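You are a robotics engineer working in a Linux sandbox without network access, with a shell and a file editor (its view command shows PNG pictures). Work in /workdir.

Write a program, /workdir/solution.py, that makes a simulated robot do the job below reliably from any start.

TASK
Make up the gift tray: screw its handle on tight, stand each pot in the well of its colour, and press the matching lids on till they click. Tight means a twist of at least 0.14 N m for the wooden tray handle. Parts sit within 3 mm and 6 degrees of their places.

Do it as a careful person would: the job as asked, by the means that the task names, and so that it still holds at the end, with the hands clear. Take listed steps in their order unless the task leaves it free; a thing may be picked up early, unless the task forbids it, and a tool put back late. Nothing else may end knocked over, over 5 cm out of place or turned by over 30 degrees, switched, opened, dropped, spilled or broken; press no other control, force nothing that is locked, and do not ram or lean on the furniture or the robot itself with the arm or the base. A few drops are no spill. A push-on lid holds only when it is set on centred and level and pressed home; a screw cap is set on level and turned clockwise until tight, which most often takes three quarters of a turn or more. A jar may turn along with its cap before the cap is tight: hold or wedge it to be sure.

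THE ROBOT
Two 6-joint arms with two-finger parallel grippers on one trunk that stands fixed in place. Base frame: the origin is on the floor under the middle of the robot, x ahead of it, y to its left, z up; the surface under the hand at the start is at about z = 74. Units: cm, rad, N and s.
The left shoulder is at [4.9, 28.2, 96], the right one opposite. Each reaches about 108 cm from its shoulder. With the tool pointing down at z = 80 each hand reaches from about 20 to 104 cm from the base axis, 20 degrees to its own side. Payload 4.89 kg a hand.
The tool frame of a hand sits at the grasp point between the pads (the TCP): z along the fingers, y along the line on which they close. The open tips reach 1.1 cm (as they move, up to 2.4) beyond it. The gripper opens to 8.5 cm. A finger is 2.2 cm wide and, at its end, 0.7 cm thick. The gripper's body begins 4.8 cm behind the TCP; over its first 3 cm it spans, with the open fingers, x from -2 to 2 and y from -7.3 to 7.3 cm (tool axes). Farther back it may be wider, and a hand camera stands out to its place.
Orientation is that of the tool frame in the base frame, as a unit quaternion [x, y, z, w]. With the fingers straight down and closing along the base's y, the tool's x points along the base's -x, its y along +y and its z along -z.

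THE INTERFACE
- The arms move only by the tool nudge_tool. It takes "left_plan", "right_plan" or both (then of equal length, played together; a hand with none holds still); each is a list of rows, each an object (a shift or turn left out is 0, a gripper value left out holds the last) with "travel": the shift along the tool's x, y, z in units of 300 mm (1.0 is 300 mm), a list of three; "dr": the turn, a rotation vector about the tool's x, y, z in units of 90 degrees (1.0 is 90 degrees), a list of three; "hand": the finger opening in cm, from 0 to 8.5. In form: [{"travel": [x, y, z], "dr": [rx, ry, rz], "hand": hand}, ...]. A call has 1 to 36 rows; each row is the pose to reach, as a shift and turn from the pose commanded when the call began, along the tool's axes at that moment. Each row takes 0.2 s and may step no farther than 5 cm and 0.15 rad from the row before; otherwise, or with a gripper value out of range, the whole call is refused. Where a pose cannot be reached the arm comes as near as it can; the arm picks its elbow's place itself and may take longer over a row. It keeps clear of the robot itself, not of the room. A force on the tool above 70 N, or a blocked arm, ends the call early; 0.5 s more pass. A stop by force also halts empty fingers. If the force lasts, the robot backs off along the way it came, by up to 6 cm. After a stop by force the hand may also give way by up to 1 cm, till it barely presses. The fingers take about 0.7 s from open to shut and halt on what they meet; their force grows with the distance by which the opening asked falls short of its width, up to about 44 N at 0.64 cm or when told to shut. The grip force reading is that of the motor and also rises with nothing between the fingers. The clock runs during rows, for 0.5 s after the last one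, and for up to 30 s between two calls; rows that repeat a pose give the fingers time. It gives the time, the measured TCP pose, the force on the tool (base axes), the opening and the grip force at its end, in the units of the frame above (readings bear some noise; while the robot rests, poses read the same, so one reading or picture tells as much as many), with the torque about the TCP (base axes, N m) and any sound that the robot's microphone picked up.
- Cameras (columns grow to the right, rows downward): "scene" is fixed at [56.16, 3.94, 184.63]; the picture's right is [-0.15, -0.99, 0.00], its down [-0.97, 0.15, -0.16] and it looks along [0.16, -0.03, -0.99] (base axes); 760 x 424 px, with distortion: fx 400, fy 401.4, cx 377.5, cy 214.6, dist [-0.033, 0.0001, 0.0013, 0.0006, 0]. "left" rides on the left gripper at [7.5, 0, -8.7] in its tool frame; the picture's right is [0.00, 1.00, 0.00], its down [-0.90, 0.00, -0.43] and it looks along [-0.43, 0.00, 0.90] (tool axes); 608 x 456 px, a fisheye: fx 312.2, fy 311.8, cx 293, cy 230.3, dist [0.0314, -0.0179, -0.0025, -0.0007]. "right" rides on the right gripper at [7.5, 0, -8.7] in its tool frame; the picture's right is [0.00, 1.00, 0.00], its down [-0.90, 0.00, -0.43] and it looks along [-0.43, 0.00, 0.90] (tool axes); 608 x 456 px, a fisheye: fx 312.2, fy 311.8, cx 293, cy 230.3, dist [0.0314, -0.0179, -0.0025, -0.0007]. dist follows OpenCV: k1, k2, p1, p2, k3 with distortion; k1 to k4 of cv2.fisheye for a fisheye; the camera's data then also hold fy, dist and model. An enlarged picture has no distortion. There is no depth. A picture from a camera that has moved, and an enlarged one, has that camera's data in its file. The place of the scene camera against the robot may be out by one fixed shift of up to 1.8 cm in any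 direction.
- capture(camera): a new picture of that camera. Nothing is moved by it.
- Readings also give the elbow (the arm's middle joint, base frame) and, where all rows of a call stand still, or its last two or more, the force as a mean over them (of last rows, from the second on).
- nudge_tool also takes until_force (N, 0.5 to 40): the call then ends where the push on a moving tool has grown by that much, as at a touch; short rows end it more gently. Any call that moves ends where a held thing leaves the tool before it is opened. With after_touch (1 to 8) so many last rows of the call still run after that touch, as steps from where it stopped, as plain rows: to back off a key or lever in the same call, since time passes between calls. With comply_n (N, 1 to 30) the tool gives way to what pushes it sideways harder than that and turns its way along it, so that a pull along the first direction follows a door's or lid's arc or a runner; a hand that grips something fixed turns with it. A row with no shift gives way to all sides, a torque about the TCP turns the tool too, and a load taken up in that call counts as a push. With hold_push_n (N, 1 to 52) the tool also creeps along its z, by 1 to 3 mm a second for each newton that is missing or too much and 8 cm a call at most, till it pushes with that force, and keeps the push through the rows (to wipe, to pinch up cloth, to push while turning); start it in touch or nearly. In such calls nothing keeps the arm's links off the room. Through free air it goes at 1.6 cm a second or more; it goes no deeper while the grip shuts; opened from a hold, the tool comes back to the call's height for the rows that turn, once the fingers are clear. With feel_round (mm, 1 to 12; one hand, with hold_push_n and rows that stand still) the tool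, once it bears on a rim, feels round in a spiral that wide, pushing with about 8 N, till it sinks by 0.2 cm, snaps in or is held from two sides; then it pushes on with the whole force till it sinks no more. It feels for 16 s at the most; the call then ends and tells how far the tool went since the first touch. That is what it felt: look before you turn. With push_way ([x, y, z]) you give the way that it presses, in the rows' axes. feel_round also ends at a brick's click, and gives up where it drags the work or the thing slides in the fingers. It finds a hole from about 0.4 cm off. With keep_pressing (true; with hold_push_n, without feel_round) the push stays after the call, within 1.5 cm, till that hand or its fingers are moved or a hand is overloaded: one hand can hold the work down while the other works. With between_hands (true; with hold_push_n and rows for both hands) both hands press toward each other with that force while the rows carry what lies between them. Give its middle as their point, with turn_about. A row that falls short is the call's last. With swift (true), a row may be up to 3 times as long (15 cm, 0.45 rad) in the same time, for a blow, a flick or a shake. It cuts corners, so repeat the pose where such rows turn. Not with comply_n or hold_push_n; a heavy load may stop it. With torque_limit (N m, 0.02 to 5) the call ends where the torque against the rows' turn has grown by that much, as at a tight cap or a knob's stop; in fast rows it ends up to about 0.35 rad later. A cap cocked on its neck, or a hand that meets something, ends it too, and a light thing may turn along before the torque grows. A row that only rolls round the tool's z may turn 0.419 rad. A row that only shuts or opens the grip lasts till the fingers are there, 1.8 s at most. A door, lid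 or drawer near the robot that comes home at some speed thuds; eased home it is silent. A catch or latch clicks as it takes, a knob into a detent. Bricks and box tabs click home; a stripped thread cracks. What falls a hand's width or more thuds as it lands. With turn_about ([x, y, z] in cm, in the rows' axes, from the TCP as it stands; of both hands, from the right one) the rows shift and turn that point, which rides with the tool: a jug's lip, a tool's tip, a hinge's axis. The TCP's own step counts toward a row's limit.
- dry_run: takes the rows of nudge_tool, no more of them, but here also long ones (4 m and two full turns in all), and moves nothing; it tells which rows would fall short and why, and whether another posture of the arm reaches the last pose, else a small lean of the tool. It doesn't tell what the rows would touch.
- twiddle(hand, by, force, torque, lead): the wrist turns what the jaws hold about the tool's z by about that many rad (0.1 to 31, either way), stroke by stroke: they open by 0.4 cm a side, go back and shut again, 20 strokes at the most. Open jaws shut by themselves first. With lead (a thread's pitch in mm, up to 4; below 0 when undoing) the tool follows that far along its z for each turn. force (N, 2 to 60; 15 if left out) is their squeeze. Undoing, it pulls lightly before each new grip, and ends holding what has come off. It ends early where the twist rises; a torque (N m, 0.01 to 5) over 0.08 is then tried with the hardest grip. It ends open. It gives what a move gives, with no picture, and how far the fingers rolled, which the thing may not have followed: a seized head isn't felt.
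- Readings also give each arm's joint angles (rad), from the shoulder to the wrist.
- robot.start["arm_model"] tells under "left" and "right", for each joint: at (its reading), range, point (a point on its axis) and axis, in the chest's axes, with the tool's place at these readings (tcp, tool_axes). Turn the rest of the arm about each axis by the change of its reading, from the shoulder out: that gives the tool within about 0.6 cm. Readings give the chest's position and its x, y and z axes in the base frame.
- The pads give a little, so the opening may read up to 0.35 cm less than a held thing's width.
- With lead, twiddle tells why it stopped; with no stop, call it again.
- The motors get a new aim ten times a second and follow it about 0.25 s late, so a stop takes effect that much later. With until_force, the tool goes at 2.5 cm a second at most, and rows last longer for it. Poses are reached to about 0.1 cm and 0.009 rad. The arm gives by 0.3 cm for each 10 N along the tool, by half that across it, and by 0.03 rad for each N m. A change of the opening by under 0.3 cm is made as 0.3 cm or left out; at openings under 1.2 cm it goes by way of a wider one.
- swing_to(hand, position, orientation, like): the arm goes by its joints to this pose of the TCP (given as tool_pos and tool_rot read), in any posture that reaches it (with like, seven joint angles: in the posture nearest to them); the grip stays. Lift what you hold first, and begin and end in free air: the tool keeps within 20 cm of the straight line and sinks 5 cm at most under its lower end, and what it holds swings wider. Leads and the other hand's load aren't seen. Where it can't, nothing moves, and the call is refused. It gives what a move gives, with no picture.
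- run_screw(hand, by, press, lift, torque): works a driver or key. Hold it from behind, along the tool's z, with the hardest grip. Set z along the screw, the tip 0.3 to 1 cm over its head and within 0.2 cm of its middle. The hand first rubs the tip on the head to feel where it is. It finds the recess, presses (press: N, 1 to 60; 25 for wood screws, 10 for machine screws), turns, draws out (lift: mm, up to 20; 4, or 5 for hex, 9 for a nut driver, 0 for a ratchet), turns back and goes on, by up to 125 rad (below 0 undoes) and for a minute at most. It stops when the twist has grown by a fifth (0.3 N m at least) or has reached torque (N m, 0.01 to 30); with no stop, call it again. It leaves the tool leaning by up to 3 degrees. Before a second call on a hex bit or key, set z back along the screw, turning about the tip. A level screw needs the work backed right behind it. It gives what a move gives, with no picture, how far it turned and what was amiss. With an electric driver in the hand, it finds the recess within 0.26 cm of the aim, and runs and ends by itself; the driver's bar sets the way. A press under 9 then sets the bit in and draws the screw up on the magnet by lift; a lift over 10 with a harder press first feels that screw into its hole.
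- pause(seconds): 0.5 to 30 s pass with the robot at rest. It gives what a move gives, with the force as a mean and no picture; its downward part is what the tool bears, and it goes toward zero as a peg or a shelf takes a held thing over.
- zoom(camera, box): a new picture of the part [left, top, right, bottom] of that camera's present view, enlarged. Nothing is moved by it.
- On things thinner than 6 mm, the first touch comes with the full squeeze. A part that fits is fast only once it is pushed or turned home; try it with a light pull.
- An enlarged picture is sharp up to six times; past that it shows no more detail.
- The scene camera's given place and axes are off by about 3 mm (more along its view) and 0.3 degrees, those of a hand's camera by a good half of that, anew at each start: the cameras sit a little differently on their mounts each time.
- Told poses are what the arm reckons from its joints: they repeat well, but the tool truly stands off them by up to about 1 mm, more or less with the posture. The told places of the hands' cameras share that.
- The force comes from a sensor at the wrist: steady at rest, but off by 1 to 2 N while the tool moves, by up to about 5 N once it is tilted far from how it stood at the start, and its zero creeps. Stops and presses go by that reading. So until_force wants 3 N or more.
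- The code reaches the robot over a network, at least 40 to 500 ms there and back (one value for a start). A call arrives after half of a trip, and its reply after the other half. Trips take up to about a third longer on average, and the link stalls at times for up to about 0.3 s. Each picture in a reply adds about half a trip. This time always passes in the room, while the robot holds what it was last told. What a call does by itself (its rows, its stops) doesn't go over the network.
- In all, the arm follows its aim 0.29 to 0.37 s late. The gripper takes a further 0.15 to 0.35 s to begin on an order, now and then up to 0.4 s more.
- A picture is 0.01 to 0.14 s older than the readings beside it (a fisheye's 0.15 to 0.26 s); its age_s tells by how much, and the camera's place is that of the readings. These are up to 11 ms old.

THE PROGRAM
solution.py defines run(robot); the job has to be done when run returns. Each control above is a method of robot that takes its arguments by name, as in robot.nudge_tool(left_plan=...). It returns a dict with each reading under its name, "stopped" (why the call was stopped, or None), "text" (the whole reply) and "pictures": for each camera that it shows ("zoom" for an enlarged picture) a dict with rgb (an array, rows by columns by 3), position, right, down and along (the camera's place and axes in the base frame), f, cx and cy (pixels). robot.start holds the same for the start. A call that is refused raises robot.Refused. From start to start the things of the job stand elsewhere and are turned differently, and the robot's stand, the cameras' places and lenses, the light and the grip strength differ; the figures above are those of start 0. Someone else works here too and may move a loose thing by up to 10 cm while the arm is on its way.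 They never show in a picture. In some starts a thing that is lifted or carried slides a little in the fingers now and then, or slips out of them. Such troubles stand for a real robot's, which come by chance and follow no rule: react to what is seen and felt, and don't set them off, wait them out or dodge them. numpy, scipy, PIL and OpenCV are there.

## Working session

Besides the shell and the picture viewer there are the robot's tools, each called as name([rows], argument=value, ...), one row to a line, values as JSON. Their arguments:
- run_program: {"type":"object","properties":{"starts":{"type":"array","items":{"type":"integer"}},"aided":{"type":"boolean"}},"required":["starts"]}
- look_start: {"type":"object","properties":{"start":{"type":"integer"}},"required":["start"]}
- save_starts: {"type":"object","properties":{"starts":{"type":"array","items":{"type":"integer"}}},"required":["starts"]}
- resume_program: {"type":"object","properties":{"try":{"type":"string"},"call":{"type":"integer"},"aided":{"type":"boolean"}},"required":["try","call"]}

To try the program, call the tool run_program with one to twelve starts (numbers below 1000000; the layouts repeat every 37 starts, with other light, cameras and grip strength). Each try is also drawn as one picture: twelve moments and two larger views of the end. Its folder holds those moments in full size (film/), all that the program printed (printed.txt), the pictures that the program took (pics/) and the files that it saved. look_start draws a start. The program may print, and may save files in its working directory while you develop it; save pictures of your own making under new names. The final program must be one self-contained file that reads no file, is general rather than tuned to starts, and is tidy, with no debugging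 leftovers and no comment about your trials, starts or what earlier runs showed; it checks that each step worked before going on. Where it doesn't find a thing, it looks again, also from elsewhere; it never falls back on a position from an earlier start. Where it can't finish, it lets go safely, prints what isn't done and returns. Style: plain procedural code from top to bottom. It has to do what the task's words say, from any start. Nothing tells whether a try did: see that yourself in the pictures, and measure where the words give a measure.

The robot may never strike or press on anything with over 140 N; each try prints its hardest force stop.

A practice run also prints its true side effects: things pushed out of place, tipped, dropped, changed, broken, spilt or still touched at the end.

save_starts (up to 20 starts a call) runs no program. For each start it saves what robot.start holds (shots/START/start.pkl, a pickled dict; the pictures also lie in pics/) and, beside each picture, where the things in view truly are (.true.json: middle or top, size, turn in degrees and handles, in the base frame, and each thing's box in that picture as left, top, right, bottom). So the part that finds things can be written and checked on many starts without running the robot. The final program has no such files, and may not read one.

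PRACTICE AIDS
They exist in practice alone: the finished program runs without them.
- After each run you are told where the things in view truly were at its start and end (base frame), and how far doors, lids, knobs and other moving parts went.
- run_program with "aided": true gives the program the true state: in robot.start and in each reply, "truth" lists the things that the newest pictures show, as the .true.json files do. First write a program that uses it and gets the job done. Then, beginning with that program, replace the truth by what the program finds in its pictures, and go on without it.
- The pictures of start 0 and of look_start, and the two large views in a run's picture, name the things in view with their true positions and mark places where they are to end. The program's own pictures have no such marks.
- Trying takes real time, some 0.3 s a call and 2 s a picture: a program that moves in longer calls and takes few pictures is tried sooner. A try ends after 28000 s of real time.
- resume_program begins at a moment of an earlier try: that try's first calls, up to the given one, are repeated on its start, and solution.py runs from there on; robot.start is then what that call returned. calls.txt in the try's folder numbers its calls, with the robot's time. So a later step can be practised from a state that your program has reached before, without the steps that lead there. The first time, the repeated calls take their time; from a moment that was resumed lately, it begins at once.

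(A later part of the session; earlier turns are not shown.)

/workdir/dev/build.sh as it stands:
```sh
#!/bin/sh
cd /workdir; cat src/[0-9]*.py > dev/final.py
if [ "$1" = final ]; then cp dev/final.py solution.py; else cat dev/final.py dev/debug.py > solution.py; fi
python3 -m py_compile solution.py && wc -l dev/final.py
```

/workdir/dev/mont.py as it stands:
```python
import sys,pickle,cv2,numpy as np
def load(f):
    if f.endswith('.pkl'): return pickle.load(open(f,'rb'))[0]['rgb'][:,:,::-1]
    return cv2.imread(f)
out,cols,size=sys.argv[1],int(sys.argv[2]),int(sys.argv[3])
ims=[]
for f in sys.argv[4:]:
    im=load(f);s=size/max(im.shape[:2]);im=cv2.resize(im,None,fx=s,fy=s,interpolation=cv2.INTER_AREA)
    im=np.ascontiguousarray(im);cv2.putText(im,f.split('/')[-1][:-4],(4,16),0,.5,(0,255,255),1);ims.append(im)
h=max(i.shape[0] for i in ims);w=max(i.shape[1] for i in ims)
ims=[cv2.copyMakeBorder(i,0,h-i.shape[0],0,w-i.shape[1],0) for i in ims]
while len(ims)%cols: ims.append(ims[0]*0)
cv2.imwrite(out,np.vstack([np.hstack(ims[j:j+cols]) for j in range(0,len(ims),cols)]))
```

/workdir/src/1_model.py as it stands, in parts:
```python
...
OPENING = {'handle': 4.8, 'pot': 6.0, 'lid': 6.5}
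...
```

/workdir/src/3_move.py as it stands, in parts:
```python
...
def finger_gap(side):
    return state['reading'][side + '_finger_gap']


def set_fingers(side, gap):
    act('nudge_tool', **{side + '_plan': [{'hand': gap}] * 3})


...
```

run_program(starts=[0])

```text
start 0: the program crashed; ended at 5 s after 46 calls; force stops 0; side effects: none; picture: runs/013_start0/film.png
truly, at the start (base frame, cm): wooden gift tray middle [85.1, 0.3, 75.7], turned 89.0 degrees; red band pot middle [66.7, 13.1, 76.1], turned 167.0 degrees; blue band pot middle [67.0, -3.4, 76.1], turned -91.0 degrees; yellow band pot middle [84.3, 22.2, 76.1], turned -45.0 degrees; purple band pot middle [64.0, 26.9, 76.1], turned -30.0 degrees; green band pot middle [93.6, 34.2, 76.1], turned -36.0 degrees; orange band pot middle [72.8, 27.5, 76.1], turned -176.0 degrees; white band pot middle [74.6, 18.9, 76.1], turned -15.0 degrees; black band pot middle [93.6, 20.0, 76.1], turned 19.0 degrees; red pot lid middle [74.6, -31.8, 74.6], turned 25.0 degrees; blue pot lid middle [84.3, -18.3, 74.6], turned 137.0 degrees; yellow pot lid middle [74.8, -18.3, 74.6], turned -45.0 degrees; purple pot lid middle [97.0, -39.0, 74.6], turned 146.0 degrees; green pot lid middle [64.3, -12.7, 74.6], turned 134.0 degrees; orange pot lid middle [94.7, -29.8, 74.6], turned 137.0 degrees; white pot lid middle [83.5, -27.3, 74.6], turned 24.0 degrees
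truly, at the end (base frame, cm): wooden gift tray middle [85.1, 0.3, 75.7], turned 89.0 degrees; red band pot middle [66.7, 13.1, 76.1], turned 167.0 degrees; blue band pot middle [67.0, -3.4, 76.1], turned -91.0 degrees; yellow band pot middle [84.3, 22.2, 76.1], turned -45.0 degrees; purple band pot middle [64.0, 26.9, 76.1], turned -30.0 degrees; green band pot middle [93.6, 34.2, 76.1], turned -36.0 degrees; orange band pot middle [72.8, 27.5, 76.1], turned -176.0 degrees; white band pot middle [74.6, 18.9, 76.1], turned -15.0 degrees; black band pot middle [93.6, 20.0, 76.1], turned 19.0 degrees; red pot lid middle [74.6, -31.8, 74.6], turned 25.0 degrees; blue pot lid middle [84.3, -18.3, 74.6], turned 137.0 degrees; yellow pot lid middle [74.8, -18.3, 74.6], turned -45.0 degrees; purple pot lid middle [97.0, -39.0, 74.6], turned 146.0 degrees; green pot lid middle [64.3, -12.7, 74.6], turned 134.0 degrees; orange pot lid middle [94.7, -29.8, 74.6], turned 137.0 degrees; white pot lid middle [83.5, -27.3, 74.6], turned 24.0 degrees
m 0 to 8.5
Trying again: 8.51 is not a number from 0 to 8.5
Trying again: 8.51 is not a number from 0 to 8.5
Trying again: 8.51 is not a number from 0 to 8.5
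Trying again: 8.51 is not a number from 0 to 8.5
Trying again: 8.51 is not a number from 0 to 8.5
Trying again: 8.51 is not a number from 0 to 8.5
Trying again: 8.51 is not a number from 0 to 8.5
Trying again: 8.51 is not a number from 0 to 8.5
Trying again: 8.51 is not a number from 0 to 8.5
Trying again: 8.51 is not a number from 0 to 8.5
Trying again: 8.51 is not a number from 0 to 8.5
Trying again: 8.51 is not a number from 0 to 8.5
Trying again: 8.51 is not a number from 0 to 8.5
Trying again: 8.51 is not a number from 0 to 8.5
Trying again: 8.51 is not a number from 0 to 8.5
Trying again: 8.51 is not a number from 0 to 8.5
Trying again: 8.51 is not a number from 0 to 8.5
Trying again: 8.51 is not a number from 0 to 8.5
Trying again: 8.51 is not a number from 0 to 8.5
Trying again: 8.51 is not a number from 0 to 8.5
Trying again: 8.51 is not a number from 0 to 8.5
Trying again: 8.51 is not a number from 0 to 8.5
Trying again: 8.51 is not a number from 0 to 8.5
Trying again: 8.51 is not a number from 0 to 8.5
Trying again: 8.51 is not a number from 0 to 8.5
Trying again: 8.51 is not a number from 0 to 8.5
Traceback (most recent call last):
  File "solution.py", line 1079, in run
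    _run(robot)
    ~~~~^^^^^^^
  File "solution.py", line 1006, in run
    clear_hands()
    ~~~~~~~~~~~^^
  File "solution.py", line 1063, in g
    return f(*a, **k)
  File "solution.py", line 976, in clear_hands
    set_fingers(side, max(finger_gap(side), OPENING['pot']))
    ~~~~~~~~~~~^^^^^^^^^^^^^^^^^^^^^^^^^^^^^^^^^^^^^^^^^^^^^
  File "solution.py", line 474, in set_fingers
    act('nudge_tool', **{side + '_plan': [{'hand': gap}] * 3})
    ~~~^^^^^^^^^^^^^^^^^^^^^^^^^^^^^^^^^^^^^^^^^^^^^^^^^^^^^^^
  File "solution.py", line 1020, in act
    r = _act(control, **k); _n[0] += 1
  File "solution.py", line 457, in act
    reply = getattr(state['robot'], control)(**arguments)
Refused: 8.51 is not a number from 0 to 8.5
```

```bash
cd /workdir && python3 - <<'E'
s=open('src/5_job.py').read()
s=s.replace("""        set_fingers(side, max(finger_gap(side), OPENING['pot']))
""","""        if finger_gap(side) < OPENING['pot'] - 0.3:
            set_fingers(side, OPENING['pot'])
""")
open('src/5_job.py','w').write(s)
E
dev/build.sh
```

```text
1009 dev/final.py
```

run_program(starts=[0])

```text
start 0: the program ran to its end; ended at 1310 s after 665 calls; force stops 0; side effects: none; picture: runs/014_start0/film.png
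truly, at the start (base frame, cm): wooden gift tray middle [85.1, 0.3, 75.7], turned 89.0 degrees; red band pot middle [66.7, 13.1, 76.1], turned 167.0 degrees; blue band pot middle [67.0, -3.4, 76.1], turned -91.0 degrees; yellow band pot middle [84.3, 22.2, 76.1], turned -45.0 degrees; purple band pot middle [64.0, 26.9, 76.1], turned -30.0 degrees; green band pot middle [93.6, 34.2, 76.1], turned -36.0 degrees; orange band pot middle [72.8, 27.5, 76.1], turned -176.0 degrees; white band pot middle [74.6, 18.9, 76.1], turned -15.0 degrees; black band pot middle [93.6, 20.0, 76.1], turned 19.0 degrees; red pot lid middle [74.6, -31.8, 74.6], turned 25.0 degrees; blue pot lid middle [84.3, -18.3, 74.6], turned 137.0 degrees; yellow pot lid middle [74.8, -18.3, 74.6], turned -45.0 degrees; purple pot lid middle [97.0, -39.0, 74.6], turned 146.0 degrees; green pot lid middle [64.3, -12.7, 74.6], turned 134.0 degrees; orange pot lid middle [94.7, -29.8, 74.6], turned 137.0 degrees; white pot lid middle [83.5, -27.3, 74.6], turned 24.0 degrees
truly, at the end (base frame, cm): wooden gift tray middle [85.0, 0.8, 75.7], turned 91.0 degrees; red band pot middle [93.4, 1.0, 76.8], turned 132.0 degrees; blue band pot middle [90.9, 6.8, 76.8], turned -110.0 degrees; yellow band pot middle [84.8, 9.2, 76.8], turned -12.0 degrees; purple band pot middle [78.9, 6.7, 76.8], turned -1.0 degrees; green band pot middle [76.4, 0.7, 76.8], turned -118.0 degrees; orange band pot middle [78.9, -5.3, 76.8], turned -152.0 degrees; white band pot middle [85.0, -7.7, 76.8], turned 10.0 degrees; black band pot middle [91.1, -5.0, 76.8], turned 172.0 degrees; red pot lid middle [93.4, 1.0, 78.6], turned 121.0 degrees; blue pot lid middle [90.9, 6.8, 78.6], turned 94.0 degrees; yellow pot lid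 middle [84.8, 9.2, 78.6], turned -152.0 degrees; purple pot lid middle [78.9, 6.7, 78.6], turned -173.0 degrees; green pot lid middle [76.4, 0.7, 78.6], turned -110.0 degrees; orange pot lid middle [78.9, -5.3, 78.6], turned 92.0 degrees; white pot lid middle [85.0, -7.7, 78.6], turned 87.0 degrees
Trying again: the black pot does not go down into its place
Trying again: the white pot does not go down into its place
Trying again: there is no room to set down the red lid
The gift tray is made up.
```

```bash
cd /workdir; grep -v '^  #' runs/014_start0/log.txt | cut -c1-170 | head -150
```

```text
CLEAR_HANDS real 0
SURVEY real 3
VIEW #7 missing [] {'handle': [0.6, 0.34, 0.35, 0.35, 0.32, 0.32, 0.34], 'pot': [0.63, 0.61, 0.58, 0.56, 0.56, 0.53, 0.51, 0.47, 0.45, 0.43, 0.44, 0.41, 0.41, 0.37], 'lid
CALIBRATE left real 9
  match #10 sight_dots score 0.69 [84.94, 0.23, 76.0] z[0.0, 0.0, 1.0] moved [-1.0, -0.6, 0.0] 0.1s
  match #12 sight_dots score 0.67 [85.04, 0.13, 76.0] z[0.0, 0.0, 1.0] moved [-0.9, -0.7, 0.0] 0.1s
  match #15 sight_dots score 0.63 [85.04, 0.13, 76.0] z[0.0, 0.0, 1.0] moved [-0.9, -0.7, 0.0] 0.1s
  match #18 sight_dots score 0.66 [84.94, 0.33, 76.0] z[0.0, 0.0, 1.0] moved [-1.0, -0.5, 0.0] 0.1s
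  match #20 sight_dots score 0.67 [85.04, 0.23, 76.0] z[0.0, 0.0, 1.0] moved [-0.9, -0.6, 0.0] 0.1s
CALIBRATE right real 27
  match #26 sight_dots score 0.66 [84.99, 0.12, 76.0] z[0.0, 0.0, 1.0] moved [0.0, -0.1, 0.0] 0.1s
  match #28 sight_dots score 0.65 [85.19, 0.02, 76.0] z[0.0, 0.0, 1.0] moved [0.2, -0.2, 0.0] 0.1s
  match #31 sight_dots score 0.61 [85.29, 0.02, 76.0] z[0.0, 0.0, 1.0] moved [0.3, -0.2, 0.0] 0.1s
  match #34 sight_dots score 0.66 [84.89, 0.32, 76.0] z[0.0, 0.0, 1.0] moved [-0.1, 0.1, 0.0] 0.1s
  match #37 sight_dots score 0.66 [85.09, 0.32, 76.0] z[0.0, 0.0, 1.0] moved [0.1, 0.1, 0.0] 0.1s
FIT_PART ('handle', 'wooden') real 47
  plan ('handle', 'wooden') cost 0.8 left tilt -55
PICK_UP left ('handle', 'wooden') real 47
  match #44 see_part score 0.51 [67.47, -22.76, 75.5] z[-0.934, -0.358, 0.012] moved [-0.11, 0.18, 0.0] 0.2s
  match #47 see_part score 0.52 [67.55, -22.72, 75.5] z[-0.93, -0.367, 0.012] moved [0.08, 0.03, 0.0] 0.1s
SET_DOWN left real 61
  match #52 see_load score 0.53 [85.01, 0.14, 81.0] z[-0.001, 0.003, 1.0] moved [-0.03, -0.01, 0.01] 0.0s
  match #52 see_load score 0.67 [85.02, -0.2, 80.94] z[-0.002, 0.018, 1.0] moved [-0.02, -0.35, -0.05] 0.5s
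  match #52 see_tray score 0.67 [84.94, 0.41, 76.0] z[0.0, 0.0, 1.0] moved [-0.05, 0.18, 0.0] 0.0s
  match #58 see_load score 0.66 [85.04, 0.43, 81.08] z[-0.008, 0.003, 1.0] moved [-0.01, -0.02, 0.02] 0.0s
  match #58 see_load score 0.67 [85.03, 0.46, 81.07] z[-0.007, -0.008, 1.0] moved [-0.02, 0.02, 0.02] 0.5s
  match #58 see_tray score 0.67 [84.94, 0.32, 76.0] z[0.0, 0.0, 1.0] moved [0.0, -0.09, 0.0] 0.0s
  match #64 see_load score 0.63 [85.05, 0.3, 81.08] z[-0.004, 0.001, 1.0] moved [-0.0, 0.01, -0.01] 0.0s
  match #64 see_load score 0.64 [85.04, 0.35, 81.1] z[-0.004, -0.002, 1.0] moved [-0.01, 0.06, 0.0] 0.5s
  match #64 see_tray score 0.68 [84.91, 0.32, 76.0] z[0.0, 0.0, 1.0] moved [-0.03, 0.0, 0.0] 0.0s
  match #69 see_load score 0.66 [84.9, 0.32, 81.03] z[0.003, 0.003, 1.0] moved [0.01, 0.01, -0.01] 0.0s
  match #69 see_load score 0.66 [84.91, 0.3, 81.03] z[0.003, 0.003, 1.0] moved [0.02, -0.01, -0.01] 0.5s
  match #69 see_tray score 0.67 [84.91, 0.31, 76.0] z[0.0, 0.0, 1.0] moved [0.0, -0.02, 0.0] 0.0s
CHECK_SEAT left ('handle', 'wooden') real 94
  match #76 check_seat score 0.59 [84.93, 0.08, 76.24] z[0.0, 0.0, 1.0] moved [0.02, -0.23, 0.23] 0.1s
  match #76 check_seat score 0.48 [84.98, -0.24, 76.0] z[0.0, 0.0, 1.0] moved [0.06, -0.55, 0.0] 0.0s
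SCREW_TIGHT real 95
  match #86 see_tray score 0.63 [85.16, 0.39, 76.0] z[0.0, 0.0, 1.0] moved [0.25, 0.08, 0.0] 0.1s
FIT_PART ('pot', 'purple') real 335
  plan ('pot', 'purple') cost 0.3 left tilt -0
PICK_UP left ('pot', 'purple') real 335
  match #104 see_part score 0.58 [64.03, 26.8, 74.0] z[0.0, 0.0, 1.0] moved [0.4, -0.1, 0.0] 0.0s
  match #107 see_part score 0.48 [64.06, 26.81, 74.0] z[0.0, 0.0, 1.0] moved [0.03, 0.02, 0.0] 0.0s
SET_DOWN left real 349
  match #112 see_load score 0.47 [81.72, 4.03, 81.23] z[-0.0, 0.004, 1.0] moved [-0.0, -0.07, 0.0] 0.0s
  match #112 see_load score 0.55 [81.98, 3.77, 81.0] z[-0.031, 0.035, 0.999] moved [0.26, -0.33, -0.23] 0.3s
  match #112 see_tray score 0.33 [85.35, 0.63, 76.0] z[0.0, 0.0, 1.0] moved [0.19, 0.23, 0.0] 0.0s
  match #118 see_load score 0.53 [83.06, 6.51, 81.04] z[0.001, -0.002, 1.0] moved [-0.02, 0.1, 0.0] 0.0s
  match #118 see_load score 0.54 [82.99, 6.51, 81.08] z[0.011, -0.003, 1.0] moved [-0.09, 0.11, 0.04] 0.2s
  match #118 see_tray score 0.55 [85.16, 0.63, 76.0] z[0.0, 0.0, 1.0] moved [-0.19, 0.0, 0.0] 0.0s
  match #126 see_load score 0.53 [82.89, 6.37, 81.14] z[0.003, -0.007, 1.0] moved [-0.02, -0.06, 0.0] 0.0s
  match #126 see_load score 0.54 [82.79, 6.38, 81.16] z[0.018, -0.008, 1.0] moved [-0.11, -0.06, 0.03] 0.2s
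  match #126 see_tray score 0.56 [85.0, 0.68, 76.0] z[0.0, 0.0, 1.0] moved [-0.17, 0.05, 0.0] 0.0s
  match #134 see_load score 0.52 [82.65, 6.44, 81.07] z[0.005, 0.005, 1.0] moved [-0.01, 0.05, 0.0] 0.0s
  match #134 see_load score 0.53 [82.51, 6.45, 81.11] z[0.03, 0.004, 1.0] moved [-0.15, 0.06, 0.04] 0.2s
  match #134 see_tray score 0.56 [85.0, 0.66, 76.0] z[0.0, 0.0, 1.0] moved [0.0, -0.02, 0.0] 0.0s
CHECK_SEAT left ('pot', 'purple') real 397
  match #142 check_seat score 0.62 [78.74, 6.66, 74.78] z[0.0, 0.0, 1.0] moved [-0.17, 0.0, 0.05] 0.0s
  match #142 check_seat score 0.60 [78.76, 6.66, 74.73] z[0.0, 0.0, 1.0] moved [-0.15, 0.0, 0.0] 0.0s
FIT_PART ('pot', 'yellow') real 399
  plan ('pot', 'yellow') cost 0.4 left tilt -0
PICK_UP left ('pot', 'yellow') real 399
  match #145 see_part score 0.42 [84.27, 22.22, 74.0] z[0.0, 0.0, 1.0] moved [0.25, -0.15, 0.0] 0.0s
  match #148 see_part score 0.52 [84.28, 22.22, 74.0] z[0.0, 0.0, 1.0] moved [0.02, 0.0, 0.0] 0.0s
SET_DOWN left real 408
  match #153 see_load score 0.46 [87.7, 11.61, 81.23] z[-0.004, -0.001, 1.0] moved [0.0, 0.03, -0.0] 0.0s
  match #153 see_load score 0.51 [88.17, 12.04, 80.84] z[-0.061, -0.051, 0.997] moved [0.47, 0.45, -0.39] 0.2s
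  match #153 see_tray score 0.58 [84.86, 0.6, 76.0] z[0.0, 0.0, 1.0] moved [-0.14, -0.07, 0.0] 0.0s
CHECK_SEAT left ('pot', 'yellow') real 422
  match #159 check_seat score 0.60 [84.71, 9.11, 74.76] z[0.0, 0.0, 1.0] moved [-0.06, -0.04, 0.03] 0.0s
  match #159 check_seat score 0.59 [84.72, 9.13, 74.73] z[0.0, 0.0, 1.0] moved [-0.05, -0.02, 0.0] 0.0s
FIT_PART ('pot', 'blue') real 424
  plan ('pot', 'blue') cost 1.3 left tilt -8
PICK_UP left ('pot', 'blue') real 424
  match #163 see_part score 0.56 [66.94, -3.41, 74.0] z[0.0, 0.0, 1.0] moved [0.14, 0.1, 0.0] 0.0s
  match #166 see_part score 0.52 [67.03, -3.37, 74.0] z[0.0, 0.0, 1.0] moved [0.08, 0.03, 0.0] 0.0s
SET_DOWN left real 434
  match #170 see_load score 0.45 [93.34, 7.09, 81.68] z[-0.006, -0.006, 1.0] moved [-0.02, 0.05, -0.0] 0.0s
  match #170 see_load score 0.50 [93.74, 7.12, 81.37] z[-0.016, -0.007, 1.0] moved [0.38, 0.08, -0.31] 0.2s
  match #170 see_tray score 0.59 [84.81, 0.61, 76.0] z[0.0, 0.0, 1.0] moved [-0.05, 0.02, 0.0] 0.0s
CHECK_SEAT left ('pot', 'blue') real 447
  match #176 check_seat score 0.56 [90.73, 6.71, 74.76] z[0.0, 0.0, 1.0] moved [-0.07, -0.01, 0.03] 0.0s
  match #176 check_seat score 0.55 [90.74, 6.71, 74.73] z[0.0, 0.0, 1.0] moved [-0.05, -0.01, 0.0] 0.0s
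FIT_PART ('pot', 'red') real 449
  plan ('pot', 'red') cost 2.2 left tilt -15
PICK_UP left ('pot', 'red') real 449
  match #180 see_part score 0.59 [66.73, 13.08, 74.0] z[0.0, 0.0, 1.0] moved [0.28, -0.04, 0.0] 0.0s
  match #183 see_part score 0.54 [66.78, 13.08, 74.0] z[0.0, 0.0, 1.0] moved [0.05, 0.0, 0.0] 0.0s
SET_DOWN left real 459
  match #187 see_load score 0.46 [94.31, 0.13, 81.98] z[-0.006, 0.002, 1.0] moved [0.05, -0.03, 0.02] 0.0s
  match #187 see_load score 0.49 [94.77, -0.2, 81.74] z[-0.049, 0.028, 0.998] moved [0.52, -0.36, -0.22] 0.2s
  match #187 see_tray score 0.58 [84.78, 0.71, 76.0] z[0.0, 0.0, 1.0] moved [-0.03, 0.1, 0.0] 0.0s
CHECK_SEAT left ('pot', 'red') real 473
  match #193 check_seat score 0.67 [93.23, 0.86, 74.78] z[0.0, 0.0, 1.0] moved [-0.1, 0.08, 0.05] 0.0s
  match #193 check_seat score 0.66 [93.26, 0.84, 74.73] z[0.0, 0.0, 1.0] moved [-0.06, 0.07, 0.0] 0.0s
FIT_PART ('pot', 'black') real 475
  plan ('pot', 'black') cost 3.1 left tilt -22
PICK_UP left ('pot', 'black') real 475
  match #197 see_part score 0.57 [93.59, 19.99, 74.0] z[0.0, 0.0, 1.0] moved [0.15, -0.18, 0.0] 0.0s
  match #200 see_part score 0.55 [93.65, 19.96, 74.0] z[0.0, 0.0, 1.0] moved [0.07, -0.03, 0.0] 0.0s
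SET_DOWN left real 484
  match #204 see_load score 0.51 [91.02, -6.25, 82.11] z[0.004, 0.007, 1.0] moved [-0.06, -0.14, 0.05] 0.0s
  match #204 see_load score 0.58 [91.35, -7.13, 81.74] z[-0.012, 0.055, 0.998] moved [0.27, -1.02, -0.33] 0.2s
  match #204 see_tray score 0.56 [84.78, 0.7, 76.0] z[0.0, 0.0, 1.0] moved [0.0, -0.02, 0.0] 0.0s
  match #211 see_load score 0.57 [91.26, -6.38, 81.96] z[0.0, 0.008, 1.0] moved [-0.02, 0.12, -0.04] 0.0s
  match #211 see_load score 0.57 [91.21, -6.3, 81.98] z[0.003, 0.001, 1.0] moved [-0.07, 0.2, -0.02] 0.2s
  match #211 see_tray score 0.59 [84.78, 0.77, 76.0] z[0.0, 0.0, 1.0] moved [0.0, 0.07, 0.0] 0.0s
  match #218 see_load score 0.57 [91.33, -6.41, 82.06] z[0.004, 0.007, 1.0] moved [-0.03, -0.11, 0.03] 0.0s
  match #218 see_load score 0.58 [91.18, -6.05, 82.25] z[0.011, -0.009, 1.0] moved [-0.18, 0.25, 0.21] 0.2s
  match #218 see_tray score 0.58 [84.76, 0.77, 76.0] z[0.0, 0.0, 1.0] moved [-0.02, 0.0, 0.0] 0.0s
  match #224 see_load score 0.57 [91.29, -6.26, 81.84] z[0.003, -0.004, 1.0] moved [0.01, 0.06, -0.02] 0.0s
  match #224 see_load score 0.58 [91.11, -5.87, 82.06] z[0.009, -0.02, 1.0] moved [-0.17, 0.45, 0.21] 0.2s
  match #224 see_tray score 0.59 [84.76, 0.74, 76.0] z[0.0, 0.0, 1.0] moved [0.0, -0.03, 0.0] 0.0s
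  match #229 see_load score 0.57 [91.28, -6.38, 82.09] z[0.001, -0.003, 1.0] moved [-0.0, -0.07, 0.02] 0.0s
  match #229 see_load score 0.57 [91.29, -6.41, 82.07] z[0.001, -0.003, 1.0] moved [0.01, -0.1, 0.0] 0.2s
  match #229 see_tray score 0.58 [84.76, 0.72, 76.0] z[0.0, 0.0, 1.0] moved [0.0, -0.02, 0.0] 0.0s
  match #234 see_load score 0.56 [91.21, -6.37, 81.96] z[0.005, -0.003, 1.0] moved [-0.02, 0.01, -0.0] 0.0s
  match #234 see_load score 0.57 [91.07, -5.91, 82.18] z[0.014, -0.027, 1.0] moved [-0.16, 0.46, 0.22] 0.2s
  match #234 see_tray score 0.58 [84.76, 0.71, 76.0] z[0.0, 0.0, 1.0] moved [0.0, -0.02, 0.0] 0.0s
TROUBLE #236 in set_down RuntimeError('the black pot does not go down into its place')
CLEAR_HANDS real 542
SET_DOWN left real 542
  match #240 see_load score 0.48 [66.28, 7.33, 81.19] z[-0.001, 0.004, 1.0] moved [0.02, 0.03, -0.0] 0.0s
  match #240 see_load score 0.56 [66.06, 7.7, 81.37] z[0.011, -0.018, 1.0] moved [-0.19, 0.4, 0.18] 0.2s
SURVEY real 563
VIEW #252 missing [] {'handle': [0.6, 0.34, 0.35, 0.35, 0.32, 0.32, 0.34], 'pot': [0.66, 0.61, 0.55, 0.54, 0.54, 0.5, 0.47, 0.51, 0.42, 0.41], 'lid': [0.79, 0.74, 0.71, 0
FIT_PART ('pot', 'black') real 567
  plan ('pot', 'black') cost 1.7 right tilt 15
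PICK_UP right ('pot', 'black') real 567
  match #256 see_part score 0.48 [65.45, 8.81, 74.0] z[0.0, 0.0, 1.0] moved [0.23, 0.05, 0.0] 0.0s
  match #259 see_part score 0.51 [65.51, 8.88, 74.0] z[0.0, 0.0, 1.0] moved [0.06, 0.07, 0.0] 0.0s
SET_DOWN right real 578
  match #265 see_load score 0.45 [90.04, -10.3, 80.98] z[-0.001, -0.001, 1.0] moved [0.06, 0.02, 0.01] 0.0s
  match #265 see_load score 0.52 [89.9, -10.85, 80.58] z[0.017, 0.101, 0.995] moved [-0.08, -0.53, -0.39] 0.2s
  match #265 see_tray score 0.60 [84.81, 0.73, 76.0] z[0.0, 0.0, 1.0] moved [-0.05, 0.03, 0.0] 0.0s
  match #271 see_load score 0.50 [89.98, -10.81, 80.97] z[0.002, 0.002, 1.0] moved [0.01, -0.0, -0.0] 0.0s
  match #271 see_load score 0.50 [89.97, -10.83, 81.0] z[0.003, 0.01, 1.0] moved [0.01, -0.02, 0.03] 0.3s
  match #271 see_tray score 0.58 [84.74, 0.67, 76.0] z[0.0, 0.0, 1.0] moved [-0.06, -0.07, 0.0] 0.0s
  match #276 see_load score 0.48 [89.88, -10.78, 81.03] z[-0.001, -0.004, 1.0] moved [0.0, 0.01, 0.01] 0.0s
  match #276 see_load score 0.48 [89.88, -10.76, 81.04] z[-0.002, -0.006, 1.0] moved [0.0, 0.03, 0.01] 0.2s
  match #276 see_tray score 0.57 [84.8, 0.7, 76.0] z[0.0, 0.0, 1.0] moved [0.05, 0.04, 0.0] 0.0s
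  match #282 see_load score 0.49 [89.92, -10.83, 81.01] z[-0.001, -0.0, 1.0] moved [0.0, 0.0, 0.0] 0.0s
  match #282 see_load score 0.49 [89.92, -10.83, 81.01] z[-0.001, -0.0, 1.0] moved [0.0, 0.0, 0.0] 0.2s
  match #282 see_tray score 0.59 [84.8, 0.67, 76.0] z[0.0, 0.0, 1.0] moved [0.0, -0.04, 0.0] 0.0s
CHECK_SEAT right ('pot', 'black') real 620
  match #288 check_seat score 0.68 [90.95, -5.21, 74.71] z[0.0, 0.0, 1.0] moved [0.07, 0.12, -0.02] 0.0s
  match #288 check_seat score 0.67 [90.95, -5.2, 74.73] z[0.0, 0.0, 1.0] moved [0.06, 0.14, 0.0] 0.0s
FIT_PART ('pot', 'white') real 622
  plan ('pot', 'white') cost 1.3 right tilt 15
PICK_UP right ('pot', 'white') real 622
```

View /workdir/runs/014_start0/film.png

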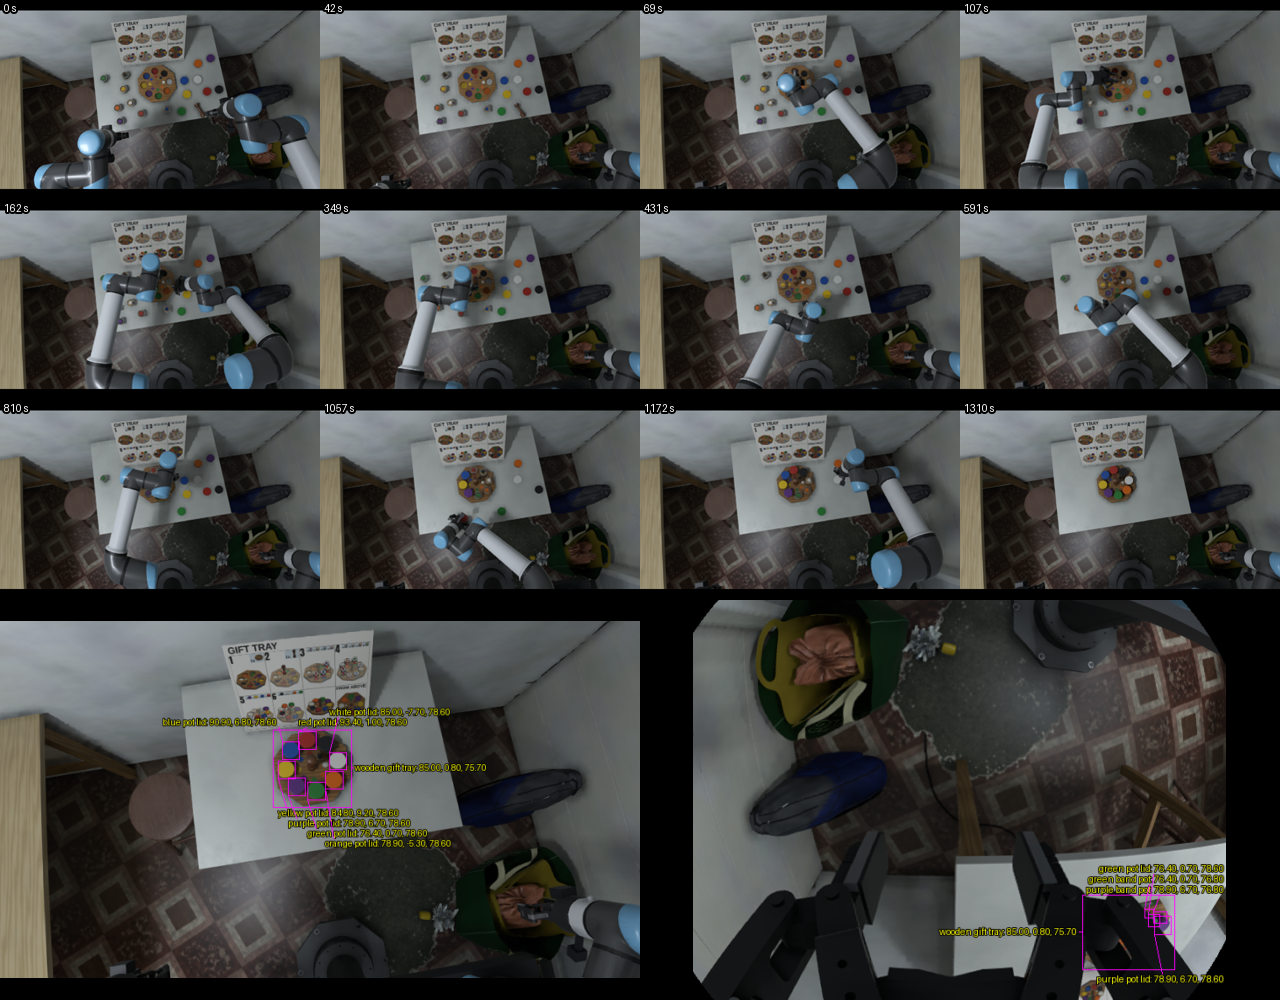

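```bash
cd /workdir && R=runs/014_start0; grep -E '^  #(4[4-9]|[5-9][0-9]|10[0-2]) ' $R/log.txt | grep -E 'lower|twiddle|act|screw|let_go' | cut -c1-200; ls $R | grep -E 'm0(112|153|204|265|052).*jpg'; python3 dev/mont.py tmp/a.png 3 600 $R/m0153*load.jpg $R/m0148*.jpg $R/m0204*load.jpg $R/m0112*tray.jpg
```

```text
  #46 91.2 pick_up/lower/follow left [58.65, -26.11, 76.98] F [-1.3, 0.7, -0.3] gap 4.83 0.0   
  #54 105.5 set_down/lower/follow left [84.91, 1.8, 86.86] F [0.3, -0.5, 0.2] gap 3.2 42.9   stopped in row 9 (left hand): the force on the tool changed by as much as was asked; the commanded pose now
  #60 113.6 set_down/lower/follow left [84.74, 1.71, 86.84] F [0.3, -1.0, -0.1] gap 3.2 42.7   stopped in row 9 (left hand): the force on the tool changed by as much as was asked; the commanded pose n
  #66 122.0 set_down/lower/follow left [84.79, 1.79, 86.83] F [-0.5, -0.8, 0.4] gap 3.2 42.7   stopped in row 9 (left hand): the force on the tool changed by as much as was asked; the commanded pose n
  #72 131.1 set_down/lower/follow left [84.78, 1.54, 85.85] F [0.7, -0.6, -0.4] gap 3.2 42.3   stopped in row 14 (left hand): the force on the tool changed by as much as was asked; the commanded pose 
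  #73 132.8 set_down/let_go/set_fingers left [84.78, 1.54, 85.85] F [0.5, -0.3, -1.2] gap 4.8 0.0   
  #74 134.0 set_down/let_go/follow left [84.27, 4.8, 88.17] F [0.7, -0.3, -0.8] gap 4.83 0.2   
  #79 143.8 g/screw_tight/set_fingers right [36.1, -46.05, 102.14] F [-0.3, -0.1, -0.3] gap 0.0 34.6   
  #80 149.0 screw_tight/travel/follow right [80.46, -10.31, 83.64] F [0.1, -1.6, 0.4] gap 0.0 35.0   
  #81 152.6 screw_tight/lower/follow right [80.53, -10.4, 78.6] F [0.7, -1.2, 1.9] gap 0.0 33.3   stopped in row 10 (right hand): the force on the tool changed by as much as was asked; the commanded p
  #82 154.6 g/screw_tight/press right [80.52, -10.44, 78.59] F [-2.6, -1.7, 19.3] gap 0.0 33.6   
  #83 156.4 g/screw_tight/set_fingers left [36.0, 46.04, 102.2] F [0.4, 0.1, -0.7] gap 5.41 0.1   
  #84 161.6 screw_tight/travel/follow left [82.69, 2.36, 90.59] F [-1.2, 0.2, 0.2] gap 5.44 0.1   
  #85 162.8 screw_tight/travel/follow left [84.96, 0.31, 90.12] F [-0.4, 0.5, -0.7] gap 5.41 0.0   
  #87 164.1 g/screw_tight/follow left [85.21, 0.37, 90.09] F [-1.1, 1.0, 0.6] gap 5.41 0.1   
  #88 167.7 screw_tight/lower/follow left [85.22, 0.4, 85.57] F [-0.3, 0.0, 0.0] gap 5.41 0.1   
  #89 223.1 fit_part/g/screw_tight left [85.31, 0.61, 85.68] F [0.6, 0.2, 0.0] gap 4.54 0.1  12.008 
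  #90 279.7 fit_part/g/screw_tight left [85.24, 0.75, 85.64] F [0.7, 0.6, 0.0] gap 4.61 0.1  12.008 
  #91 296.2 fit_part/g/screw_tight left [85.28, 0.67, 85.61] F [0.5, 0.0, 0.6] gap 4.67 0.1  1.169 the twist at the wrist rose to the torque asked for
  #92 310.0 fit_part/g/screw_tight left [85.28, 0.68, 85.57] F [0.0, -0.7, 0.3] gap 4.64 0.0  0.0 the twist at the wrist rose to the torque asked for
  #93 311.8 g/screw_tight/set_fingers left [85.23, 0.69, 85.62] F [0.3, -0.7, 0.1] gap 5.44 0.0   
  #94 312.9 g/screw_tight/follow left [85.26, 0.66, 90.55] F [-0.5, 0.5, -1.1] gap 5.44 0.1   
  #97 320.4 g/screw_tight/follow right [80.58, -10.44, 82.56] F [0.6, -1.3, -0.2] gap 0.0 35.1   
m0052_013_see_load.jpg
m0052_014_see_load.jpg
m0052_015_see_tray.jpg
m0112_030_see_load.jpg
m0112_031_see_load.jpg
m0112_032_see_tray.jpg
m0153_046_see_load.jpg
m0153_047_see_load.jpg
m0153_048_see_tray.jpg
m0204_067_see_load.jpg
m0204_068_see_load.jpg
m0204_069_see_tray.jpg
m0265_089_see_load.jpg
m0265_090_see_load.jpg
m0265_091_see_tray.jpg
```

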